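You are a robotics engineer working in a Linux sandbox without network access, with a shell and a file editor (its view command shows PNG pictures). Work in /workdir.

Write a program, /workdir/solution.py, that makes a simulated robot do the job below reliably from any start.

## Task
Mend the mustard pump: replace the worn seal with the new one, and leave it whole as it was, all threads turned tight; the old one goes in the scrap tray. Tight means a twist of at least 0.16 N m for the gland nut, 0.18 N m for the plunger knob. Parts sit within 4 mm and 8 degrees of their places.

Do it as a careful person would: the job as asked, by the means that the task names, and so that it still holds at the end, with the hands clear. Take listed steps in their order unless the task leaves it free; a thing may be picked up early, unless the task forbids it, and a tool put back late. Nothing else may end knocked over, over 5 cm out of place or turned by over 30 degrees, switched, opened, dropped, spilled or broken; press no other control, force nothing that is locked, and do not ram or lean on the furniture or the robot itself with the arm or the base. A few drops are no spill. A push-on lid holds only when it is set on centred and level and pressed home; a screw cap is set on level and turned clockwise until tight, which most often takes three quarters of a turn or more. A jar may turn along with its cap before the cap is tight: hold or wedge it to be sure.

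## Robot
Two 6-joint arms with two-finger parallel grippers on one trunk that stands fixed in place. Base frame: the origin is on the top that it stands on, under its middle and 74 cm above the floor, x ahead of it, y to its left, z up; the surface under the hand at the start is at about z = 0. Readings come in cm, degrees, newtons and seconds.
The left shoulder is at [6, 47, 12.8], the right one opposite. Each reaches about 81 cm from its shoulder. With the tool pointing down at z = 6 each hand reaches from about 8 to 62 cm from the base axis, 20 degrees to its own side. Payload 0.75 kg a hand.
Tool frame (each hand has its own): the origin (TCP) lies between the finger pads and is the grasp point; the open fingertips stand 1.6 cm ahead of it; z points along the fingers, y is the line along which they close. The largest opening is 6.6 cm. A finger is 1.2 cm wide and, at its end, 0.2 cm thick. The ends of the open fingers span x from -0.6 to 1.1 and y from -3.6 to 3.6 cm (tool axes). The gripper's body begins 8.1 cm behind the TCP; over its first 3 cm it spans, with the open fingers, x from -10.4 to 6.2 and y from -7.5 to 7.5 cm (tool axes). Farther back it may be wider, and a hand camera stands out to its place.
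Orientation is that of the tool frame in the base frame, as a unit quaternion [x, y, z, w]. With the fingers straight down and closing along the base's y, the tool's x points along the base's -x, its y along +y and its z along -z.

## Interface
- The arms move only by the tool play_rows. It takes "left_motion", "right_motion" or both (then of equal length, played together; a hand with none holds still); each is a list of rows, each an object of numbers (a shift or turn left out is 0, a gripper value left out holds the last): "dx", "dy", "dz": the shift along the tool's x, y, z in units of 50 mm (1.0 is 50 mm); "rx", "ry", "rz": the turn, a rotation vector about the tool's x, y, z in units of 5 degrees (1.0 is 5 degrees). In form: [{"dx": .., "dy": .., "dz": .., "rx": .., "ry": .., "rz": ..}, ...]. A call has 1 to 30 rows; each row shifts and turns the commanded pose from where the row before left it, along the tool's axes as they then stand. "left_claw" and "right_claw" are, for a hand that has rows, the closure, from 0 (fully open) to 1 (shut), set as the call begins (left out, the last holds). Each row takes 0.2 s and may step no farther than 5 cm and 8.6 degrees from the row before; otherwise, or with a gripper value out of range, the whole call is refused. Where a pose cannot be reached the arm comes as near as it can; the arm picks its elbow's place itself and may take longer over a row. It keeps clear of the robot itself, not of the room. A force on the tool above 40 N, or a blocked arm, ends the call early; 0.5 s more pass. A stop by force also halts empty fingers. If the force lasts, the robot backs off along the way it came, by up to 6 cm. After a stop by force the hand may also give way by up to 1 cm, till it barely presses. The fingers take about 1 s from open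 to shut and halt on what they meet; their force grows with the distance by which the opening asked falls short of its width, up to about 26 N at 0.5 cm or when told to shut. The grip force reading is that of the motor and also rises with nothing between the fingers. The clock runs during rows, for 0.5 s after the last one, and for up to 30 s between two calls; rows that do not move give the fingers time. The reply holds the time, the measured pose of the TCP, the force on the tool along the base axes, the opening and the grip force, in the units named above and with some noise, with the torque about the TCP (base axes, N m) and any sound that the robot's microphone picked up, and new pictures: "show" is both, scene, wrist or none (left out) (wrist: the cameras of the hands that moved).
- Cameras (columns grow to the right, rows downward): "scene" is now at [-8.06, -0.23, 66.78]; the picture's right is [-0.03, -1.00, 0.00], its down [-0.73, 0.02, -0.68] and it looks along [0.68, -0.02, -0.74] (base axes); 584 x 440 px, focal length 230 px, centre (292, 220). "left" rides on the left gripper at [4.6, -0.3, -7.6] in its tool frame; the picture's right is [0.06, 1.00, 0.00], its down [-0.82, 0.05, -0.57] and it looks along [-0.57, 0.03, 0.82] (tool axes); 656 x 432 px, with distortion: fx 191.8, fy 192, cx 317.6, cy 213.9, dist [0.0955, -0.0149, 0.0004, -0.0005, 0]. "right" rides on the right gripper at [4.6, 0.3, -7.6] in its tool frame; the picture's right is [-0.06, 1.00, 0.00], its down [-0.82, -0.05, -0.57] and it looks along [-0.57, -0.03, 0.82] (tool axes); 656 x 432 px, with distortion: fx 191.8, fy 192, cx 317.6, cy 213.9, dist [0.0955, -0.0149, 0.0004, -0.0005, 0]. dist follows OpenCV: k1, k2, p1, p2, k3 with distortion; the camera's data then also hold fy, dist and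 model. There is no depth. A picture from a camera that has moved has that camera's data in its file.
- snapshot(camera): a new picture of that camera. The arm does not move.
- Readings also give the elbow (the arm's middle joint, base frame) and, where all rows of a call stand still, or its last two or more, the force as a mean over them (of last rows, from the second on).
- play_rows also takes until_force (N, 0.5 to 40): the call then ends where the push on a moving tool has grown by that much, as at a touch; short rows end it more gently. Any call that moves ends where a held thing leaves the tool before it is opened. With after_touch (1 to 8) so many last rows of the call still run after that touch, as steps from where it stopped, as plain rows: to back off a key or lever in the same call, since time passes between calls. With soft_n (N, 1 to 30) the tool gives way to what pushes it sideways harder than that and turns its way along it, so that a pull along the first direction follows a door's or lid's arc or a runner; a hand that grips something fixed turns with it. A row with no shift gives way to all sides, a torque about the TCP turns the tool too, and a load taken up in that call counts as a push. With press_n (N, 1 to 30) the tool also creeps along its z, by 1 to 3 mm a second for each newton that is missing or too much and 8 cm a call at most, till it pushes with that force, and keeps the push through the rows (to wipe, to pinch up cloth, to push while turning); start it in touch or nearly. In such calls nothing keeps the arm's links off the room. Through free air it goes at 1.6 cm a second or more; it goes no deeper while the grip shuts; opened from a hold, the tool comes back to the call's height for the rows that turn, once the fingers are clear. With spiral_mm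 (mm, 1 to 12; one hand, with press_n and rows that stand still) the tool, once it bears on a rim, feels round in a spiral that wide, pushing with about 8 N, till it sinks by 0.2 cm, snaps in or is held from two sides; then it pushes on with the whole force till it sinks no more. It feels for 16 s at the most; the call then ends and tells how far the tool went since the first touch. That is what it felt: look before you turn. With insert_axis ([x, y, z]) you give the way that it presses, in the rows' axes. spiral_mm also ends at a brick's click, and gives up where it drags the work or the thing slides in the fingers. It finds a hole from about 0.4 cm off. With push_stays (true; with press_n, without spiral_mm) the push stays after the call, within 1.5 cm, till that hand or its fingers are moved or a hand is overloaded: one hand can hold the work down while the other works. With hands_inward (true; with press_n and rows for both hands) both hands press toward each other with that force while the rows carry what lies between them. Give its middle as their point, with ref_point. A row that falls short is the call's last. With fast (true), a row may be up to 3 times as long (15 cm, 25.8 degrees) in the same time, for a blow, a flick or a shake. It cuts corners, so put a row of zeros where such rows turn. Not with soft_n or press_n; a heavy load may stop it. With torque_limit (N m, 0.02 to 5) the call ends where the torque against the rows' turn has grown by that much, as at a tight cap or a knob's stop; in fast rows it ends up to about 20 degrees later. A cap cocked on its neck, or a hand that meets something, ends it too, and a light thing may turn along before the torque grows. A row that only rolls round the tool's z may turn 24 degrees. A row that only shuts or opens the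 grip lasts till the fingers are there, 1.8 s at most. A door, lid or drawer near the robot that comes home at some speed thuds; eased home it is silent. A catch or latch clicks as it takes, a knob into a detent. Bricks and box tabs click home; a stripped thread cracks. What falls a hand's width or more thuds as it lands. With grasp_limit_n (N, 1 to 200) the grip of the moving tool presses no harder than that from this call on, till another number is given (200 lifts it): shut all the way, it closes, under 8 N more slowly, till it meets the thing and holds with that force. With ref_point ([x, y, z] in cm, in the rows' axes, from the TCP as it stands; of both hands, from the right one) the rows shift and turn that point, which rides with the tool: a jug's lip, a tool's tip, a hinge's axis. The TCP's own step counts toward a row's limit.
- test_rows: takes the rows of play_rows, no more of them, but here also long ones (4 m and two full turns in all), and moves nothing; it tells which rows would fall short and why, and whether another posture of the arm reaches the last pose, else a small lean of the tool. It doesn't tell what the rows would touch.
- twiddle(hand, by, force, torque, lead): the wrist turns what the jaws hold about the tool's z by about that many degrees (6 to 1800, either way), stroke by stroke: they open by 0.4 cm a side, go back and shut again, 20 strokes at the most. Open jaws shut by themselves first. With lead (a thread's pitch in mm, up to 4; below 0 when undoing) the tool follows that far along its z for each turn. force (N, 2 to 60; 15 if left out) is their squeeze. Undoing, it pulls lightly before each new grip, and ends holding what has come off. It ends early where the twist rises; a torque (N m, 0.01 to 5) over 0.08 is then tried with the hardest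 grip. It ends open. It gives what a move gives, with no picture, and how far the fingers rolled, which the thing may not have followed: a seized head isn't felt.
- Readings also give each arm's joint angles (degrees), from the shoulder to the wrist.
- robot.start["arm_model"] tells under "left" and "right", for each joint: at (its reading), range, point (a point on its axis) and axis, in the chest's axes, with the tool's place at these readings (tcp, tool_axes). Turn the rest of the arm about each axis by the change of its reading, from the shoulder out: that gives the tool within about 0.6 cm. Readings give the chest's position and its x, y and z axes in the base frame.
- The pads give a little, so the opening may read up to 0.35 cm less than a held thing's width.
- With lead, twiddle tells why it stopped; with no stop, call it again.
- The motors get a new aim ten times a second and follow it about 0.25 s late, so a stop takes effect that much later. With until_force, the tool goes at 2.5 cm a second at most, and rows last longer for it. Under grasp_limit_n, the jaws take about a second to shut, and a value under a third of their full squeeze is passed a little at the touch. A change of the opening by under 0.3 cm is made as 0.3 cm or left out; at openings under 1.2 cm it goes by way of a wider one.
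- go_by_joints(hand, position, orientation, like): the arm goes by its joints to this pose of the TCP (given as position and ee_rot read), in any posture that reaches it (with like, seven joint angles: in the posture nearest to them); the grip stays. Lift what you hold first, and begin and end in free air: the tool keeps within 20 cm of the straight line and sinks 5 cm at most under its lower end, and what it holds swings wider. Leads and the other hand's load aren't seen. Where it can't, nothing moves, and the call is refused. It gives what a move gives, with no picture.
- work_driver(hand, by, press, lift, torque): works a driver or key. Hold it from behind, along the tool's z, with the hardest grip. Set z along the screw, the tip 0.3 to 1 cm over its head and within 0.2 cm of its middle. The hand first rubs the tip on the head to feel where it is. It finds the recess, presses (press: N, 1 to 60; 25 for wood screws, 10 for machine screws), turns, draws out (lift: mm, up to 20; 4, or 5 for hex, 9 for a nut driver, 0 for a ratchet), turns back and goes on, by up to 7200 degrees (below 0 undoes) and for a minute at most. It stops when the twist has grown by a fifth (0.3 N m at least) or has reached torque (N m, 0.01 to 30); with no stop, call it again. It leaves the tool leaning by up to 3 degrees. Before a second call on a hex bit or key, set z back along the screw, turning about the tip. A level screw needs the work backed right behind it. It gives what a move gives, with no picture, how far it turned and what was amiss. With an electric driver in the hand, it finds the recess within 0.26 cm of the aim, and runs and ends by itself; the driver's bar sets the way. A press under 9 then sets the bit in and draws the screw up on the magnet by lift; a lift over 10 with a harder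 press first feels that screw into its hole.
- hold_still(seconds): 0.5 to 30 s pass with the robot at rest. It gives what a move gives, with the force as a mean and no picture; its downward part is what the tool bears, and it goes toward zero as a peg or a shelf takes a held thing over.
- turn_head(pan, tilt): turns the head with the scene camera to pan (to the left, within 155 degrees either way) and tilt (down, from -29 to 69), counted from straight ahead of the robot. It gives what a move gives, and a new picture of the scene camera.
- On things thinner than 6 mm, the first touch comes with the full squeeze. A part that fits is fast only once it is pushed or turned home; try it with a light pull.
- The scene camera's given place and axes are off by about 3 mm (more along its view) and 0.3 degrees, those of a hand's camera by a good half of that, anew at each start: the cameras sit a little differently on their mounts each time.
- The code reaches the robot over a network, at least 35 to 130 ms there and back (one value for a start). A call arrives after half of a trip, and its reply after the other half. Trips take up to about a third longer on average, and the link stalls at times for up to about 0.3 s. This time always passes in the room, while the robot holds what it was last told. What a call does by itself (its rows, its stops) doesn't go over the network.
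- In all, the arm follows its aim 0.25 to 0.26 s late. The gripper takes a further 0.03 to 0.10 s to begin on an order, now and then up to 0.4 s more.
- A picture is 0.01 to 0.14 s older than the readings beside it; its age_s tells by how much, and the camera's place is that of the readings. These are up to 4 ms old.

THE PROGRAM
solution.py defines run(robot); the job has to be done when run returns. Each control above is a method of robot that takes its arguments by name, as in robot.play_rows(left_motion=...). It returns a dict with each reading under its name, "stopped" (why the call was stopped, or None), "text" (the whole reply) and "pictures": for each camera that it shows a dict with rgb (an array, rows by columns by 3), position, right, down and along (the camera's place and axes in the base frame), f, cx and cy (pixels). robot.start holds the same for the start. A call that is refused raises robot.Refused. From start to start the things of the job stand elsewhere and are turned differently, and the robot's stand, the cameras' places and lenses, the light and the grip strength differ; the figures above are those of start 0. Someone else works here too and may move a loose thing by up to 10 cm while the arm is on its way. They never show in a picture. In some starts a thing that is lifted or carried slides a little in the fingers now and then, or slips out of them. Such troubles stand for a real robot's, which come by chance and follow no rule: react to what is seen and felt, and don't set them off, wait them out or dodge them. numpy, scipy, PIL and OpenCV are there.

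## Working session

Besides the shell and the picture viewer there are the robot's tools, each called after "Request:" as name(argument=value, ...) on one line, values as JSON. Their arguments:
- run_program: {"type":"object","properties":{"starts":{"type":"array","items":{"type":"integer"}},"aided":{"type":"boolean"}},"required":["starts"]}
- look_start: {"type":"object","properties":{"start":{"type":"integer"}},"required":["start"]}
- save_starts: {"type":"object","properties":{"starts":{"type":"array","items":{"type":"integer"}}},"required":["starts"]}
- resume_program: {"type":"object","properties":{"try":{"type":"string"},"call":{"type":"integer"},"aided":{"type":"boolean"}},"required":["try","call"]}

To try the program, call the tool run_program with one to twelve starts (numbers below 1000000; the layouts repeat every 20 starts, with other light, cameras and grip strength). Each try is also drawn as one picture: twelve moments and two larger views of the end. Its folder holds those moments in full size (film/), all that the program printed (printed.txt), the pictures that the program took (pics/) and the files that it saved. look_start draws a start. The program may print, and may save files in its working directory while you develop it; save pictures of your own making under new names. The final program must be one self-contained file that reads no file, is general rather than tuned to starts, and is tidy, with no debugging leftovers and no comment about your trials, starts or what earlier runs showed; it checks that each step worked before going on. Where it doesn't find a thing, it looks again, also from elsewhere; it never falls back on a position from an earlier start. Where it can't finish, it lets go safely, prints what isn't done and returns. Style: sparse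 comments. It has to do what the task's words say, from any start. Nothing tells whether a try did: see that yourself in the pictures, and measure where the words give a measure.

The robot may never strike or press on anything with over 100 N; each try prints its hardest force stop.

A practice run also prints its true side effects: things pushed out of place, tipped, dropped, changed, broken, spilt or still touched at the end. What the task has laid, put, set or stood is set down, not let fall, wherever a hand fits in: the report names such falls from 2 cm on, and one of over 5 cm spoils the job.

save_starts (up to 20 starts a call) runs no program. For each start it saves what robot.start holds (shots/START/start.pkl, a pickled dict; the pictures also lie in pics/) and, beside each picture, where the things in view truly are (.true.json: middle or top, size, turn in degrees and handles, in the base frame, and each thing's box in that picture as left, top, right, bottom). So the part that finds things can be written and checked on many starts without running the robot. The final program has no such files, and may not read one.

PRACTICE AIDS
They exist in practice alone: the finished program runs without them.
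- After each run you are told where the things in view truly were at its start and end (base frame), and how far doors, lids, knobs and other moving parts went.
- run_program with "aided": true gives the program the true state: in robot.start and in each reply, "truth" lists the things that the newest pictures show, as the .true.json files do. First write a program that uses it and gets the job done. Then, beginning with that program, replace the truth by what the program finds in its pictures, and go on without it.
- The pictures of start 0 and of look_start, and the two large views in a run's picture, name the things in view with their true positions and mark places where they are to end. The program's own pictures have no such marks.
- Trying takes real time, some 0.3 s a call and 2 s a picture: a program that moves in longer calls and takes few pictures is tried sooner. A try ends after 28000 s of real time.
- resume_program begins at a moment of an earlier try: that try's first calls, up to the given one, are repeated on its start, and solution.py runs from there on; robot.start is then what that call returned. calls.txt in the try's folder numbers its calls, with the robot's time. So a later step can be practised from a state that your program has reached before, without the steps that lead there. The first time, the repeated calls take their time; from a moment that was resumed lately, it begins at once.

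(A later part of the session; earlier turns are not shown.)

```bash
cd /workdir && cut -c1-230 runs/028_start3/dbg.txt | grep -v "see_pump\|open(\|stroke(-1\|close_on.*200" | sed -n '/taking off the plunger/,$p'
```

```text
====  taking off the plunger knob
> remove (plunger knob)
 > take_off (plunger knob)
  79 touch to [23.9  -7.79 23.27] err [ 0.09  0.08 -0.06] Fz -6.0
 > set_down (right, [20])
  80 t153 stance([20]) -> [  73.45    1.38  133.19   -2.4    47.88 -165.78] [held [0.02 0.   0.92] 0] T[24.5, -8.0, 23.2]/1/-54.0
  82 t162 see_load(view82) -> 0.88 [held [-0.15  0.03  0.88] 0] T[13.5, -20.8, 5.1]/6/-46.0
  84 touch to [ 13.55 -20.36   1.55] err [ 0.03 -0.05  0.3 ] Fz 13.8
  88 t170 examine(view88) -> True s1.74 [at [ 13.44 -20.69   0.89] [0. 0. 1.]] T[13.6, -20.6, 1.1]/0/-46.0
== checkpoint 2 call 88
====  taking off the spring
> remove (spring)
 > take_off (spring)
  97 t187 close_on([23.94 -7.75 17.25], [0. 0. 1.], 10) ->  [held [-0.06 -0.    0.38] 0] T[24.3, -7.9, 17.3]/0/-90.0 p [23.75 -7.73 17.63] r -0 w 2.11 Fz 3.1 Tz -0.01
 > set_down (right, [20])
  98 t189 stance([20]) -> [ 43.67   6.85 124.69  -2.4   50.91  44.44] [held [-0.06 -0.    0.38] 0] T[24.7, -8.0, 24.4]/0/-90.0
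  100 t198 see_load(view100) -> 0.97 [held [-0.19  0.01  0.29] 0] T[28.7, -25.6, 6.3]/0/-156.0
  102 touch to [ 28.31 -25.01   1.95] err [0.07 0.05 0.17] Fz 10.8
  106 t205 examine(view106) -> True s1.23 [at [ 28.45 -24.95   1.9 ] [0. 0. 1.]] T[28.5, -25.4, 2.0]/0/-154.0
== checkpoint 3 call 106
====  taking off the gland nut
> remove (gland nut)
 > take_off (gland nut)
  163 touch to [24.02 -7.69 16.53] err [ 0.03  0.03 -0.1 ] Fz -4.5
 > set_down (right, [20])
  164 t315 stance([20]) -> [  92.05    3.73  128.39   -2.4    50.34 -147.18] [held [-0.09 -0.    0.63] 0] T[24.5, -8.1, 23.8]/0/-54.0
  166 t321 see_load(view166) -> 0.95 [held [-0.06  0.01  0.39] 1] T[4.5, -17.8, 5.7]/0/-41.0
  169 touch to [  4.52 -17.44   2.01] err [-0.08  0.27  0.3 ] Fz 21.5
  173 t330 examine(view173) -> True s1.51 [at [  4.35 -17.02   1.89] [0. 0. 1.]] T[4.4, -16.7, 1.9]/0/-42.0
== checkpoint 4 call 173
====  taking off the bush
> remove (bush)
 > take_off (bush)
  184 t350 close_on([23.94 -7.72 14.3 ], [0. 0. 1.], 10) ->  [held [-0.04  0.    1.29] 0] T[24.5, -8.0, 14.3]/0/-96.0 p [23.93 -7.76 15.59] r -1 w 2.42 Fz 0.0 Tz -0.02
 > set_down (right, [20])
  185 t353 stance([20]) -> [109.1   -0.2  135.16  -2.4   47.5   49.87] [held [-0.04  0.    1.29] 0] T[24.6, -7.9, 22.6]/0/-98.0
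  187 t360 see_load(view187) -> 1.00 [held [-0.08  0.01  1.19] 0] T[-3.0, -21.9, 4.8]/1/-105.0
  190 touch to [ -3.04 -22.08   1.49] err [ 0.   -0.05  0.18] Fz 11.4
  194 t369 examine(view194) -> True s1.59 [at [ -2.97 -22.12   0.56] [0. 0. 1.]] T[-3.2, -21.6, 0.6]/0/-105.0
== checkpoint 5 call 194
====  putting the worn seal in the tray
> scrap (worn seal)
 > take_off (worn seal)
  !! close_on: the fingers closed to 3.04 cm, which is not the worn seal
 !! take_off: the fingers closed to 3.04 cm, which is not the worn seal
!! scrap: the fingers closed to 3.04 cm, which is not the worn seal
> recover ()
 > survey ()
> scrap (worn seal)
 > take_off (worn seal)
  212 t402 close_on([23.99 -7.73 13.2 ], [0. 0. 1.], 10) ->  [held [-0.01 -0.    1.42] -0] T[24.5, -8.0, 13.2]/0/-101.0 p [23.91 -7.71 14.62] r -0 w 2.57 Fz 6.7 Tz 0.01
 > set_down (right, [20])
  213 t405 stance([20]) -> [ 77.81  43.24  64.98  -2.4   74.24 -41.42] [held [-0.01 -0.    1.42] -0] T[24.6, -8.0, 22.4]/1/-101.0
  215 t410 see_load(view215) -> 1.00 [held [-0.17 -0.02  1.91] -0] T[17.1, 4.6, 3.7]/3/-47.0
  217 touch to [16.57  4.84  2.12] err [-0.08 -0.17  0.23] Fz 7.5
  221 t417 examine(view221) -> True s1.53 [at [16.45  4.76  0.56] [0. 0. 1.]] T[17.2, 4.5, 0.5]/0/-48.0
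 > find (left, worn seal)
   226 t435 examine(view226) -> True s1.53 [at [16.81  4.76  0.42] [0. 0. 1.]] T[17.2, 4.5, 0.5]/0/-48.0
  226 t435 hover() -> [  74.51   24.57   97.11    2.84   57.99 -153.56] [at [16.81  4.76  0.42] [0. 0. 1.]] T[17.2, 4.5, 0.5]/0/-48.0
 > fetch (left, worn seal)
  > pick (left, worn seal)
   > find (left, worn seal)
     229 t439 examine(view229) -> True s1.51 [at [16.78  4.75  0.42] [0. 0. 1.]] T[17.2, 4.5, 0.5]/0/-48.0
    229 t439 hover() -> [  74.56   24.57   97.1     2.84   57.99 -153.51] [at [16.78  4.75  0.42] [0. 0. 1.]] T[17.2, 4.5, 0.5]/0/-48.0
   233 t446 close_on([16.78  4.75  0.42], [0. 0. 1.], 10) ->  [held [ 0.36 -0.    1.27] 0] T[17.1, 4.4, 0.5]/0/-47.0 p [16.43  4.93  1.7 ] r -153 w 2.51 Fz 13.3 Tz 0.02
 > set_down (left, ((0, [21.01 19.72  0.4 ])))
  234 t447 stance(((0, [21.01 19.72  0.4 ]))) -> [  60.47    5.2   126.45    2.84   48.01 -117.6 ] [held [ 0.36 -0.    1.27] 0] T[16.7, 4.5, 4.1]/1/-47.0
  236 t451 see_load(view236) -> 0.90 [held [0.25 0.02 1.34] 0] T[21.4, 19.6, 4.8]/1/3.0
  238 touch to [20.76 19.74  1.95] err [ 0.03 -0.07  0.1 ] Fz 14.3
  242 t458 examine(view242) -> True s1.45 [at [21.25 19.58  0.81] [0. 0. 1.]] T[21.6, 19.4, 0.9]/0/3.0
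== checkpoint 6 call 243
====  fitting the new seal
> install (new seal)
 > fetch (right, new seal)
  > pick (right, new seal)
   > find (right, new seal)
    > survey ()
     249 t480 examine(view249) -> True s1.86 [at [37.77 -7.04  0.64] [0. 0. 1.]] T[38.2, -7.8, 0.5]/0/36.0
    249 t480 hover() -> [50.52 39.46 71.68 -2.4  71.31 41.29] [at [37.77 -7.04  0.64] [0. 0. 1.]] T[38.2, -7.8, 0.5]/0/36.0
   253 t488 close_on([37.77 -7.04  0.64], [0. 0. 1.], 10) ->  [held [ 0.28 -0.    1.46] 0] T[38.2, -7.8, 0.5]/0/36.0 p [38.05 -6.98  2.1 ] r 42 w 2.57 Fz 8.6 Tz -0.05
 > put_on (new seal)
  257 t500 see_load(view257) -> 1.00 [held [ 0.23 -0.02  1.48] 0] T[21.5, -11.0, 23.0]/1/-105.0
  260 touch to [23.8  -8.04 21.8 ] err [-0.06  0.11  0.26] Fz 4.7
  261 touch to [23.8  -8.05 20.31] err [-0.07  0.09  0.85] Fz 8.5
  263 touch to [23.81 -8.04 20.31] err [0.05 0.22 0.23] Fz 6.0
  264 touch to [23.81 -8.06 18.83] err [0.02 0.17 1.66] Fz 13.7
   ! 266 play_rows stopped in row 4 (right hand): the held thing left the tool; the commanded pose is now the measured one stopped in row 4 (right hand): the held thing left the tool; the commanded pose is now the measured one
 !! put_on: the right arm was stopped: stopped in row 4 (right hand): the held thing left the tool; the commanded pose is now the measured one
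!! install: the right arm was stopped: stopped in row 4 (right hand): the held thing left the tool; the commanded pose is now the measured one
> recover ()
 > survey ()
 > set_down (right, [20])
  271 t531 stance([20]) -> [ 28.12   1.02 133.37  -2.4   48.06 -61.1 ]
  273 t538 see_load(view273) -> 1.00 [held [ 0.26 -0.01 -0.67] 1] T[30.0, -34.1, 6.5]/14/105.0
  275 touch to [ 29.99 -33.74   1.41] err [-0.11  0.11  0.43] Fz 26.0
  279 t545 examine(view279) -> True s1.75 [at [ 29.46 -33.82   0.44] [0. 0. 1.]] T[29.5, -34.5, 0.5]/0/105.0
> install (new seal)
 > fetch (right, new seal)
  > pick (right, new seal)
   > find (right, new seal)
     281 t549 examine(view281) -> True s1.67 [at [ 29.49 -33.88   0.47] [0. 0. 1.]] T[29.5, -34.5, 0.5]/0/105.0
    281 t549 hover() -> [ 28.97   0.63 134.14  -2.4   47.68 -60.26] [at [ 29.49 -33.88   0.47] [0. 0. 1.]] T[29.5, -34.5, 0.5]/0/105.0
   284 t555 close_on([ 29.49 -33.88   0.47], [0. 0. 1.], 10) ->  [held [0.31 0.   1.34] -0] T[29.7, -34.5, 0.5]/0/104.0 p [ 29.78 -33.57   1.82] r -61 w 2.48 Fz 5.6 Tz -0.05
 > put_on (new seal)
  287 t562 see_load(view287) -> 1.00 [held [ 0.23 -0.02  1.48] 0] T[21.3, -11.0, 22.8]/1/-119.0
  291 touch to [23.82 -8.02 21.8 ] err [-0.11  0.06  0.04] Fz 4.9
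  292 touch to [23.81 -8.03 20.32] err [-0.02 -0.03  0.86] Fz 9.2
  294 touch to [23.83 -8.03 20.32] err [-0.1   0.03  0.1 ] Fz 4.5
  295 touch to [23.81 -8.04 18.83] err [-0.09 -0.01  0.12] Fz 4.9
  296 touch to [23.8  -8.05 17.35] err [-0.1   0.02 -0.2 ] Fz 4.5
  297 touch to [23.82 -8.03 15.87] err [-0.1   0.01 -0.14] Fz 3.9
  298 touch to [23.82 -8.03 14.38] err [-0.08  0.07  0.21] Fz 14.8
== checkpoint 7 call 301
====  fitting the bush
> install (bush)
 > fetch (right, bush)
  > pick (right, bush)
   > find (right, bush)
     303 t590 examine(view303) -> True s1.28 [at [ -2.97 -22.12   0.53] [0. 0. 1.]] T[-3.2, -21.6, 0.6]/0/-105.0
    303 t590 hover() -> [ 109.62   -0.51  135.69   -2.4    47.27 -119.61] [at [ -2.97 -22.12   0.53] [0. 0. 1.]] T[-3.2, -21.6, 0.6]/0/-105.0
   308 t600 close_on([ -2.97 -22.12   0.53], [0. 0. 1.], 10) ->  [held [0.47 0.   1.15] -0] T[-3.2, -21.6, 0.6]/0/-106.0 p [ -3.28 -22.46   1.67] r -119 w 2.45 Fz 3.1 Tz 0.03
 > put_on (bush)
  311 t606 see_load(view311) -> 1.00 [held [ 0.44 -0.01  1.14] -0] T[21.4, -11.1, 23.1]/0/-112.0
  318 touch to [23.65 -8.17 21.46] err [-0.09  0.04  0.09] Fz 3.7
  319 touch to [23.65 -8.18 19.88] err [-0.02  0.01  0.08] Fz 3.8
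  320 touch to [23.64 -8.18 18.3 ] err [ 0.05  0.16 -0.2 ] Fz 4.7
  321 touch to [23.65 -8.16 16.72] err [-0.04  0.02 -0.26] Fz 4.6
  322 touch to [23.65 -8.17 15.14] err [0.03 0.02 0.44] Fz 18.7
== checkpoint 8 call 325
====  fitting the gland nut
> install (gland nut)
 > fetch (right, gland nut)
  > pick (right, gland nut)
   > find (right, gland nut)
     328 t632 examine(view328) -> True s1.55 [at [  4.36 -17.03   1.9 ] [0. 0. 1.]] T[4.4, -16.7, 1.9]/0/-42.0
    328 t632 hover() -> [  92.76    3.94  127.99   -2.4    50.52 -136.47] [at [  4.36 -17.03   1.9 ] [0. 0. 1.]] T[4.4, -16.7, 1.9]/0/-42.0
   331 t638 close_on([  4.36 -17.03   1.9 ], [0. 0. 1.], 20) ->  [held [0.34 0.   0.48] -0] T[4.4, -16.7, 1.9]/0/-42.0 p [  4.14 -17.29   2.38] r -137 w 4.31 Fz 8.4 Tz -0.07
 > put_on (gland nut)
  334 t643 see_load(view334) -> 1.00 [held [0.39 0.   0.43] 0] T[21.3, -10.8, 24.4]/0/-45.0
  338 touch to [23.66 -8.12 22.14] err [-0.02  0.03 -0.  ] Fz 3.8
  339 touch to [23.67 -8.13 20.66] err [0.01 0.02 0.21] Fz 3.5
  340 touch to [23.67 -8.12 19.18] err [0.01 0.15 0.3 ] Fz 2.8
  341 touch to [23.67 -8.14 17.69] err [ 0.1   0.13 -0.25] Fz 4.3
  342 touch to [23.67 -8.12 16.21] err [-0.    0.07 -0.05] Fz 3.5
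  343 touch to [23.68 -8.12 14.73] err [0.02 0.08 0.5 ] Fz 11.5
 > screw_on (gland nut)
   348 t661 close_on([23.94 -7.77 14.59], [0. 0. 1.], 12) ->  [held [0.   0.   0.36] -0] T[24.5, -8.0, 14.6]/0/-45.0 p [23.93 -7.77 14.95] r -162 w 4.34 Fz 4.4 Tz -0.01
  350 t665 stroke(1, 12) -> reply [held [0.   0.   0.36] -0] T[24.5, -8.0, 14.5]/0/-4.0 p [23.98 -7.77 14.79] r 157 w 4.34 Fz 1.2 Tz 0.04
   355 t674 close_on([23.97 -7.75 14.47], [0. 0. 1.], 12) ->  [held [ 0.05 -0.    0.41] -0] T[24.5, -8.0, 14.5]/0/-4.0 p [23.94 -7.79 14.89] r -159 w 4.22 Fz 5.3 Tz 0.02
  357 t680 stroke(1, 12) -> reply [held [ 0.05 -0.    0.41] -0] T[24.5, -8.0, 14.3]/0/37.0 p [23.98 -7.79 14.75] r 160 w 4.22 Fz -4.8 Tz 0.05
   361 t688 close_on([23.97 -7.77 14.26], [0. 0. 1.], 12) ->  [held [-0.04  0.    0.51] -0] T[24.5, -8.0, 14.3]/0/37.0 p [24.   -7.73 14.76] r -159 w 4.31 Fz 1.0 Tz -0.03
  363 t695 stroke(1, 12) -> reply [held [-0.04  0.    0.51] -0] T[24.5, -8.0, 14.1]/0/78.0 p [23.96 -7.7  14.63] r 160 w 4.28 Fz -0.7 Tz 0.02
   372 t709 close_on([23.98 -7.74 14.09], [0. 0. 1.], 12) ->  [held [ 0.04 -0.    0.53] -0] T[24.5, -8.0, 14.1]/0/78.0 p [23.96 -7.78 14.62] r -160 w 4.34 Fz 4.0 Tz 0.05
  374 t713 stroke(1, 12) -> reply [held [ 0.04 -0.    0.53] -0] T[24.5, -8.0, 13.9]/0/119.0 p [23.98 -7.8  14.43] r 159 w 4.31 Fz -0.1 Tz 0.05
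   378 t721 close_on([23.96 -7.77 13.91], [0. 0. 1.], 12) ->  [held [0.1  0.   0.52] -0] T[24.5, -8.0, 13.9]/0/119.0 p [23.89 -7.84 14.43] r -160 w 4.19 Fz 0.3 Tz 0.03
  380 t726 stroke(1, 12) -> reply [held [0.1  0.   0.52] -0] T[24.5, -8.0, 13.8]/0/159.0 p [23.97 -7.87 14.3 ] r 159 w 4.22 Fz -0.6 Tz 0.06
   384 t733 close_on([23.95 -7.79 13.71], [0. 0. 1.], 12) ->  [held [0.1  0.   0.53] 0] T[24.5, -8.0, 13.8]/0/159.0 p [23.88 -7.85 14.23] r -160 w 4.34 Fz 0.4 Tz -0.02
  386 t738 stroke(1, 12) -> reply [held [0.1  0.   0.53] 0] T[24.5, -8.0, 13.6]/0/-162.0 p [23.97 -7.84 14.12] r 160 w 4.31 Fz 1.7 Tz 0.04
   391 t747 close_on([23.98 -7.78 13.55], [0. 0. 1.], 12) ->  [held [0.09 0.   0.47] -0] T[24.5, -8.0, 13.6]/0/-162.0 p [23.9  -7.83 14.01] r -159 w 4.31 Fz -0.4 Tz 0.0
   ! 393 play_rows stopped in row 14 (right hand): the torque grew by the amount asked; the commanded pose is now the measured one stopped in row 14 (right hand): the torque grew by the amount asked; the commanded pose is now the 
  393 t752 stroke(1, 12) -> reply [held [0.09 0.   0.47] -0] T[24.7, -8.3, 13.4]/0/-78.0 p [24.02 -7.75 13.92] r 125 w 4.22 Fz 1.5 Tz -0.27
  403 t766 tighten() -> True [lv 11.53] T[24.7, -8.3, 13.4]/0/-80.0
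== checkpoint 9 call 405
====  fitting the spring
> install (spring)
 > fetch (right, spring)
  > pick (right, spring)
   > find (right, spring)
     408 t776 examine(view408) -> True s1.17 [at [ 28.23 -24.9    1.93] [0. 0. 1.]] T[28.5, -25.4, 2.0]/0/-154.0
    408 t776 hover() -> [  44.52    6.13  125.06   -2.4    51.26 -124.71] [at [ 28.23 -24.9    1.93] [0. 0. 1.]] T[28.5, -25.4, 2.0]/0/-154.0
   412 t787 close_on([ 28.23 -24.9    1.93], [0. 0. 1.], 10) ->  [held [0.37 0.   0.64] -0] T[28.6, -25.2, 2.0]/0/-154.0 p [ 27.89 -24.72   2.58] r -126 w 2.05 Fz 4.9 Tz -0.1
 > put_on (spring)
  415 t792 see_load(view415) -> 0.96 [held [ 0.48 -0.01  0.52] -1] T[21.4, -11.3, 24.2]/0/-98.0
  422 touch to [23.78 -8.48 22.19] err [-0.16  0.03  0.07] Fz 4.3
  423 touch to [23.77 -8.48 20.62] err [ 0.13 -0.02  0.06] Fz 4.2
  424 touch to [23.75 -8.48 19.04] err [-0.02 -0.02  0.1 ] Fz 2.8
  425 touch to [23.76 -8.49 17.46] err [-0.03  0.02  0.31] Fz 12.2
== checkpoint 10 call 428
====  fitting the plunger knob
> install (plunger knob)
 > fetch (right, plunger knob)
  > pick (right, plunger knob)
   > find (right, plunger knob)
     431 t817 examine(view431) -> True s1.73 [at [ 13.48 -20.65   0.87] [0. 0. 1.]] T[13.6, -20.6, 1.1]/0/-46.0
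    431 t817 hover() -> [  73.64    0.81  134.04   -2.4    47.6  -155.59] [at [ 13.48 -20.65   0.87] [0. 0. 1.]] T[13.6, -20.6, 1.1]/0/-46.0
   435 t824 close_on([ 13.48 -20.65   0.87], [0. 0. 1.], 20) ->  [held [0.39 0.   0.86] 0] T[13.5, -20.5, 1.1]/0/-46.0 p [ 13.19 -20.91   1.73] r -155 w 4.12 Fz 12.7 Tz -0.12
 > put_on (plunger knob)
  438 t828 see_load(view438) -> 1.00 [held [0.45 0.01 0.67] 1] T[21.2, -10.8, 23.0]/1/-48.0
  442 touch to [23.83 -8.42 21.37] err [-0.04  0.05  0.56] Fz 6.8
 > screw_on (plunger knob)
   447 t840 close_on([24.08 -8.06 20.96], [0. 0. 1.], 12) ->  [held [-0.01  0.    1.07] 0] T[24.7, -8.2, 21.1]/0/-49.0 p [24.05 -8.03 22.02] r -163 w 4.12 Fz 0.0 Tz 0.02
  449 t844 stroke(1, 12) -> reply [held [-0.01  0.    1.07] 0] T[24.7, -8.3, 21.0]/0/-10.0 p [24.1  -8.08 21.9 ] r 157 w 4.12 Fz 7.2 Tz 0.01
   453 t851 close_on([24.1  -8.04 20.89], [0. 0. 1.], 12) ->  [held [0.07 0.   0.87] 1] T[24.7, -8.3, 21.0]/0/-10.0 p [24.04 -8.09 21.76] r -160 w 4.12 Fz -0.1 Tz 0.04
  455 t856 stroke(1, 12) -> reply [held [0.07 0.   0.87] 1] T[24.7, -8.3, 20.9]/0/32.0 p [24.1  -8.12 21.62] r 160 w 4.09 Fz 9.2 Tz 0.04
   459 t864 close_on([24.1  -8.05 20.78], [0. 0. 1.], 12) ->  [held [0.04 0.   0.76] 1] T[24.7, -8.3, 20.9]/0/32.0 p [24.04 -8.07 21.54] r -160 w 4.03 Fz 0.1 Tz 0.0
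  461 t869 stroke(1, 12) -> reply [held [0.04 0.   0.76] 1] T[24.7, -8.3, 20.8]/0/70.0 p [24.09 -8.08 21.28] r 160 w 4.03 Fz -0.2 Tz 0.05
   468 t881 close_on([24.09 -8.05 20.67], [0. 0. 1.], 12) ->  [held [-0.05 -0.    1.  ] 0] T[24.7, -8.3, 20.8]/0/70.0 p [24.13 -8.01 21.67] r -160 w 4.12 Fz 0.7 Tz 0.03
  470 t886 stroke(1, 12) -> reply [held [-0.05 -0.    1.  ] 0] T[24.7, -8.3, 20.7]/0/111.0 p [24.11 -8.02 21.53] r 160 w 4.12 Fz 5.3 Tz 0.0
   474 t893 close_on([24.09 -8.02 20.55], [0. 0. 1.], 12) ->  [held [ 0.06 -0.    0.77] 0] T[24.7, -8.3, 20.7]/0/111.0 p [24.05 -8.07 21.32] r -160 w 4.09 Fz 1.1 Tz -0.03
  476 t898 stroke(1, 12) -> reply [held [ 0.06 -0.    0.77] 0] T[24.7, -8.3, 20.6]/0/155.0 p [24.12 -8.05 21.21] r 160 w 4.03 Fz 9.4 Tz 0.02
   482 t908 close_on([24.09 -8.03 20.45], [0. 0. 1.], 12) ->  [held [ 0.05 -0.    0.81] -0] T[24.7, -8.3, 20.6]/0/155.0 p [24.07 -8.08 21.26] r -159 w 4.09 Fz 0.7 Tz 0.06
  484 t913 stroke(1, 12) -> reply [held [ 0.05 -0.    0.81] -0] T[24.7, -8.3, 20.5]/0/-165.0 p [24.1  -8.07 21.15] r 160 w 4.09 Fz 4.2 Tz 0.02
   489 t922 close_on([24.1  -8.05 20.33], [0. 0. 1.], 12) ->  [held [0.05 0.   1.14] 0] T[24.7, -8.3, 20.5]/0/-166.0 p [24.05 -8.08 21.48] r -160 w 4.15 Fz 0.1 Tz 0.02
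   ! 491 play_rows stopped in row 14 (right hand): the torque grew by the amount asked; the commanded pose is now the measured one stopped in row 14 (right hand): the torque grew by the amount asked; the commanded pose is now the 
  491 t927 stroke(1, 12) -> reply [held [0.05 0.   1.14] 0] T[24.7, -8.3, 20.4]/0/-100.0 p [24.1  -7.94 21.29] r 148 w 4.03 Fz 5.5 Tz -0.24
  502 t941 tighten() -> True [lv 19.30] T[24.7, -8.3, 20.4]/0/-105.0
== checkpoint 11 call 504
====  the final check
> inspect ()
 506 t948 see_whole_pump(shape, 0.50) -> Fit([24.02 -8.03 -0.14] tilt [0.42 1.93] lv [ 0.   10.4  11.3  18.97] share [0.95 0.88 0.95 1.  ])
 > scrap (worn seal)
  > find (left, worn seal)
    509 t958 examine(view509) -> True s1.47 [at [21.19 19.6   0.88] [0. 0. 1.]] T[21.6, 19.4, 0.9]/0/3.0
   509 t958 hover() -> [ 59.28   5.9  125.19   2.84  48.56  51.21] [at [21.19 19.6   0.88] [0. 0. 1.]] T[21.6, 19.4, 0.9]/0/3.0
```

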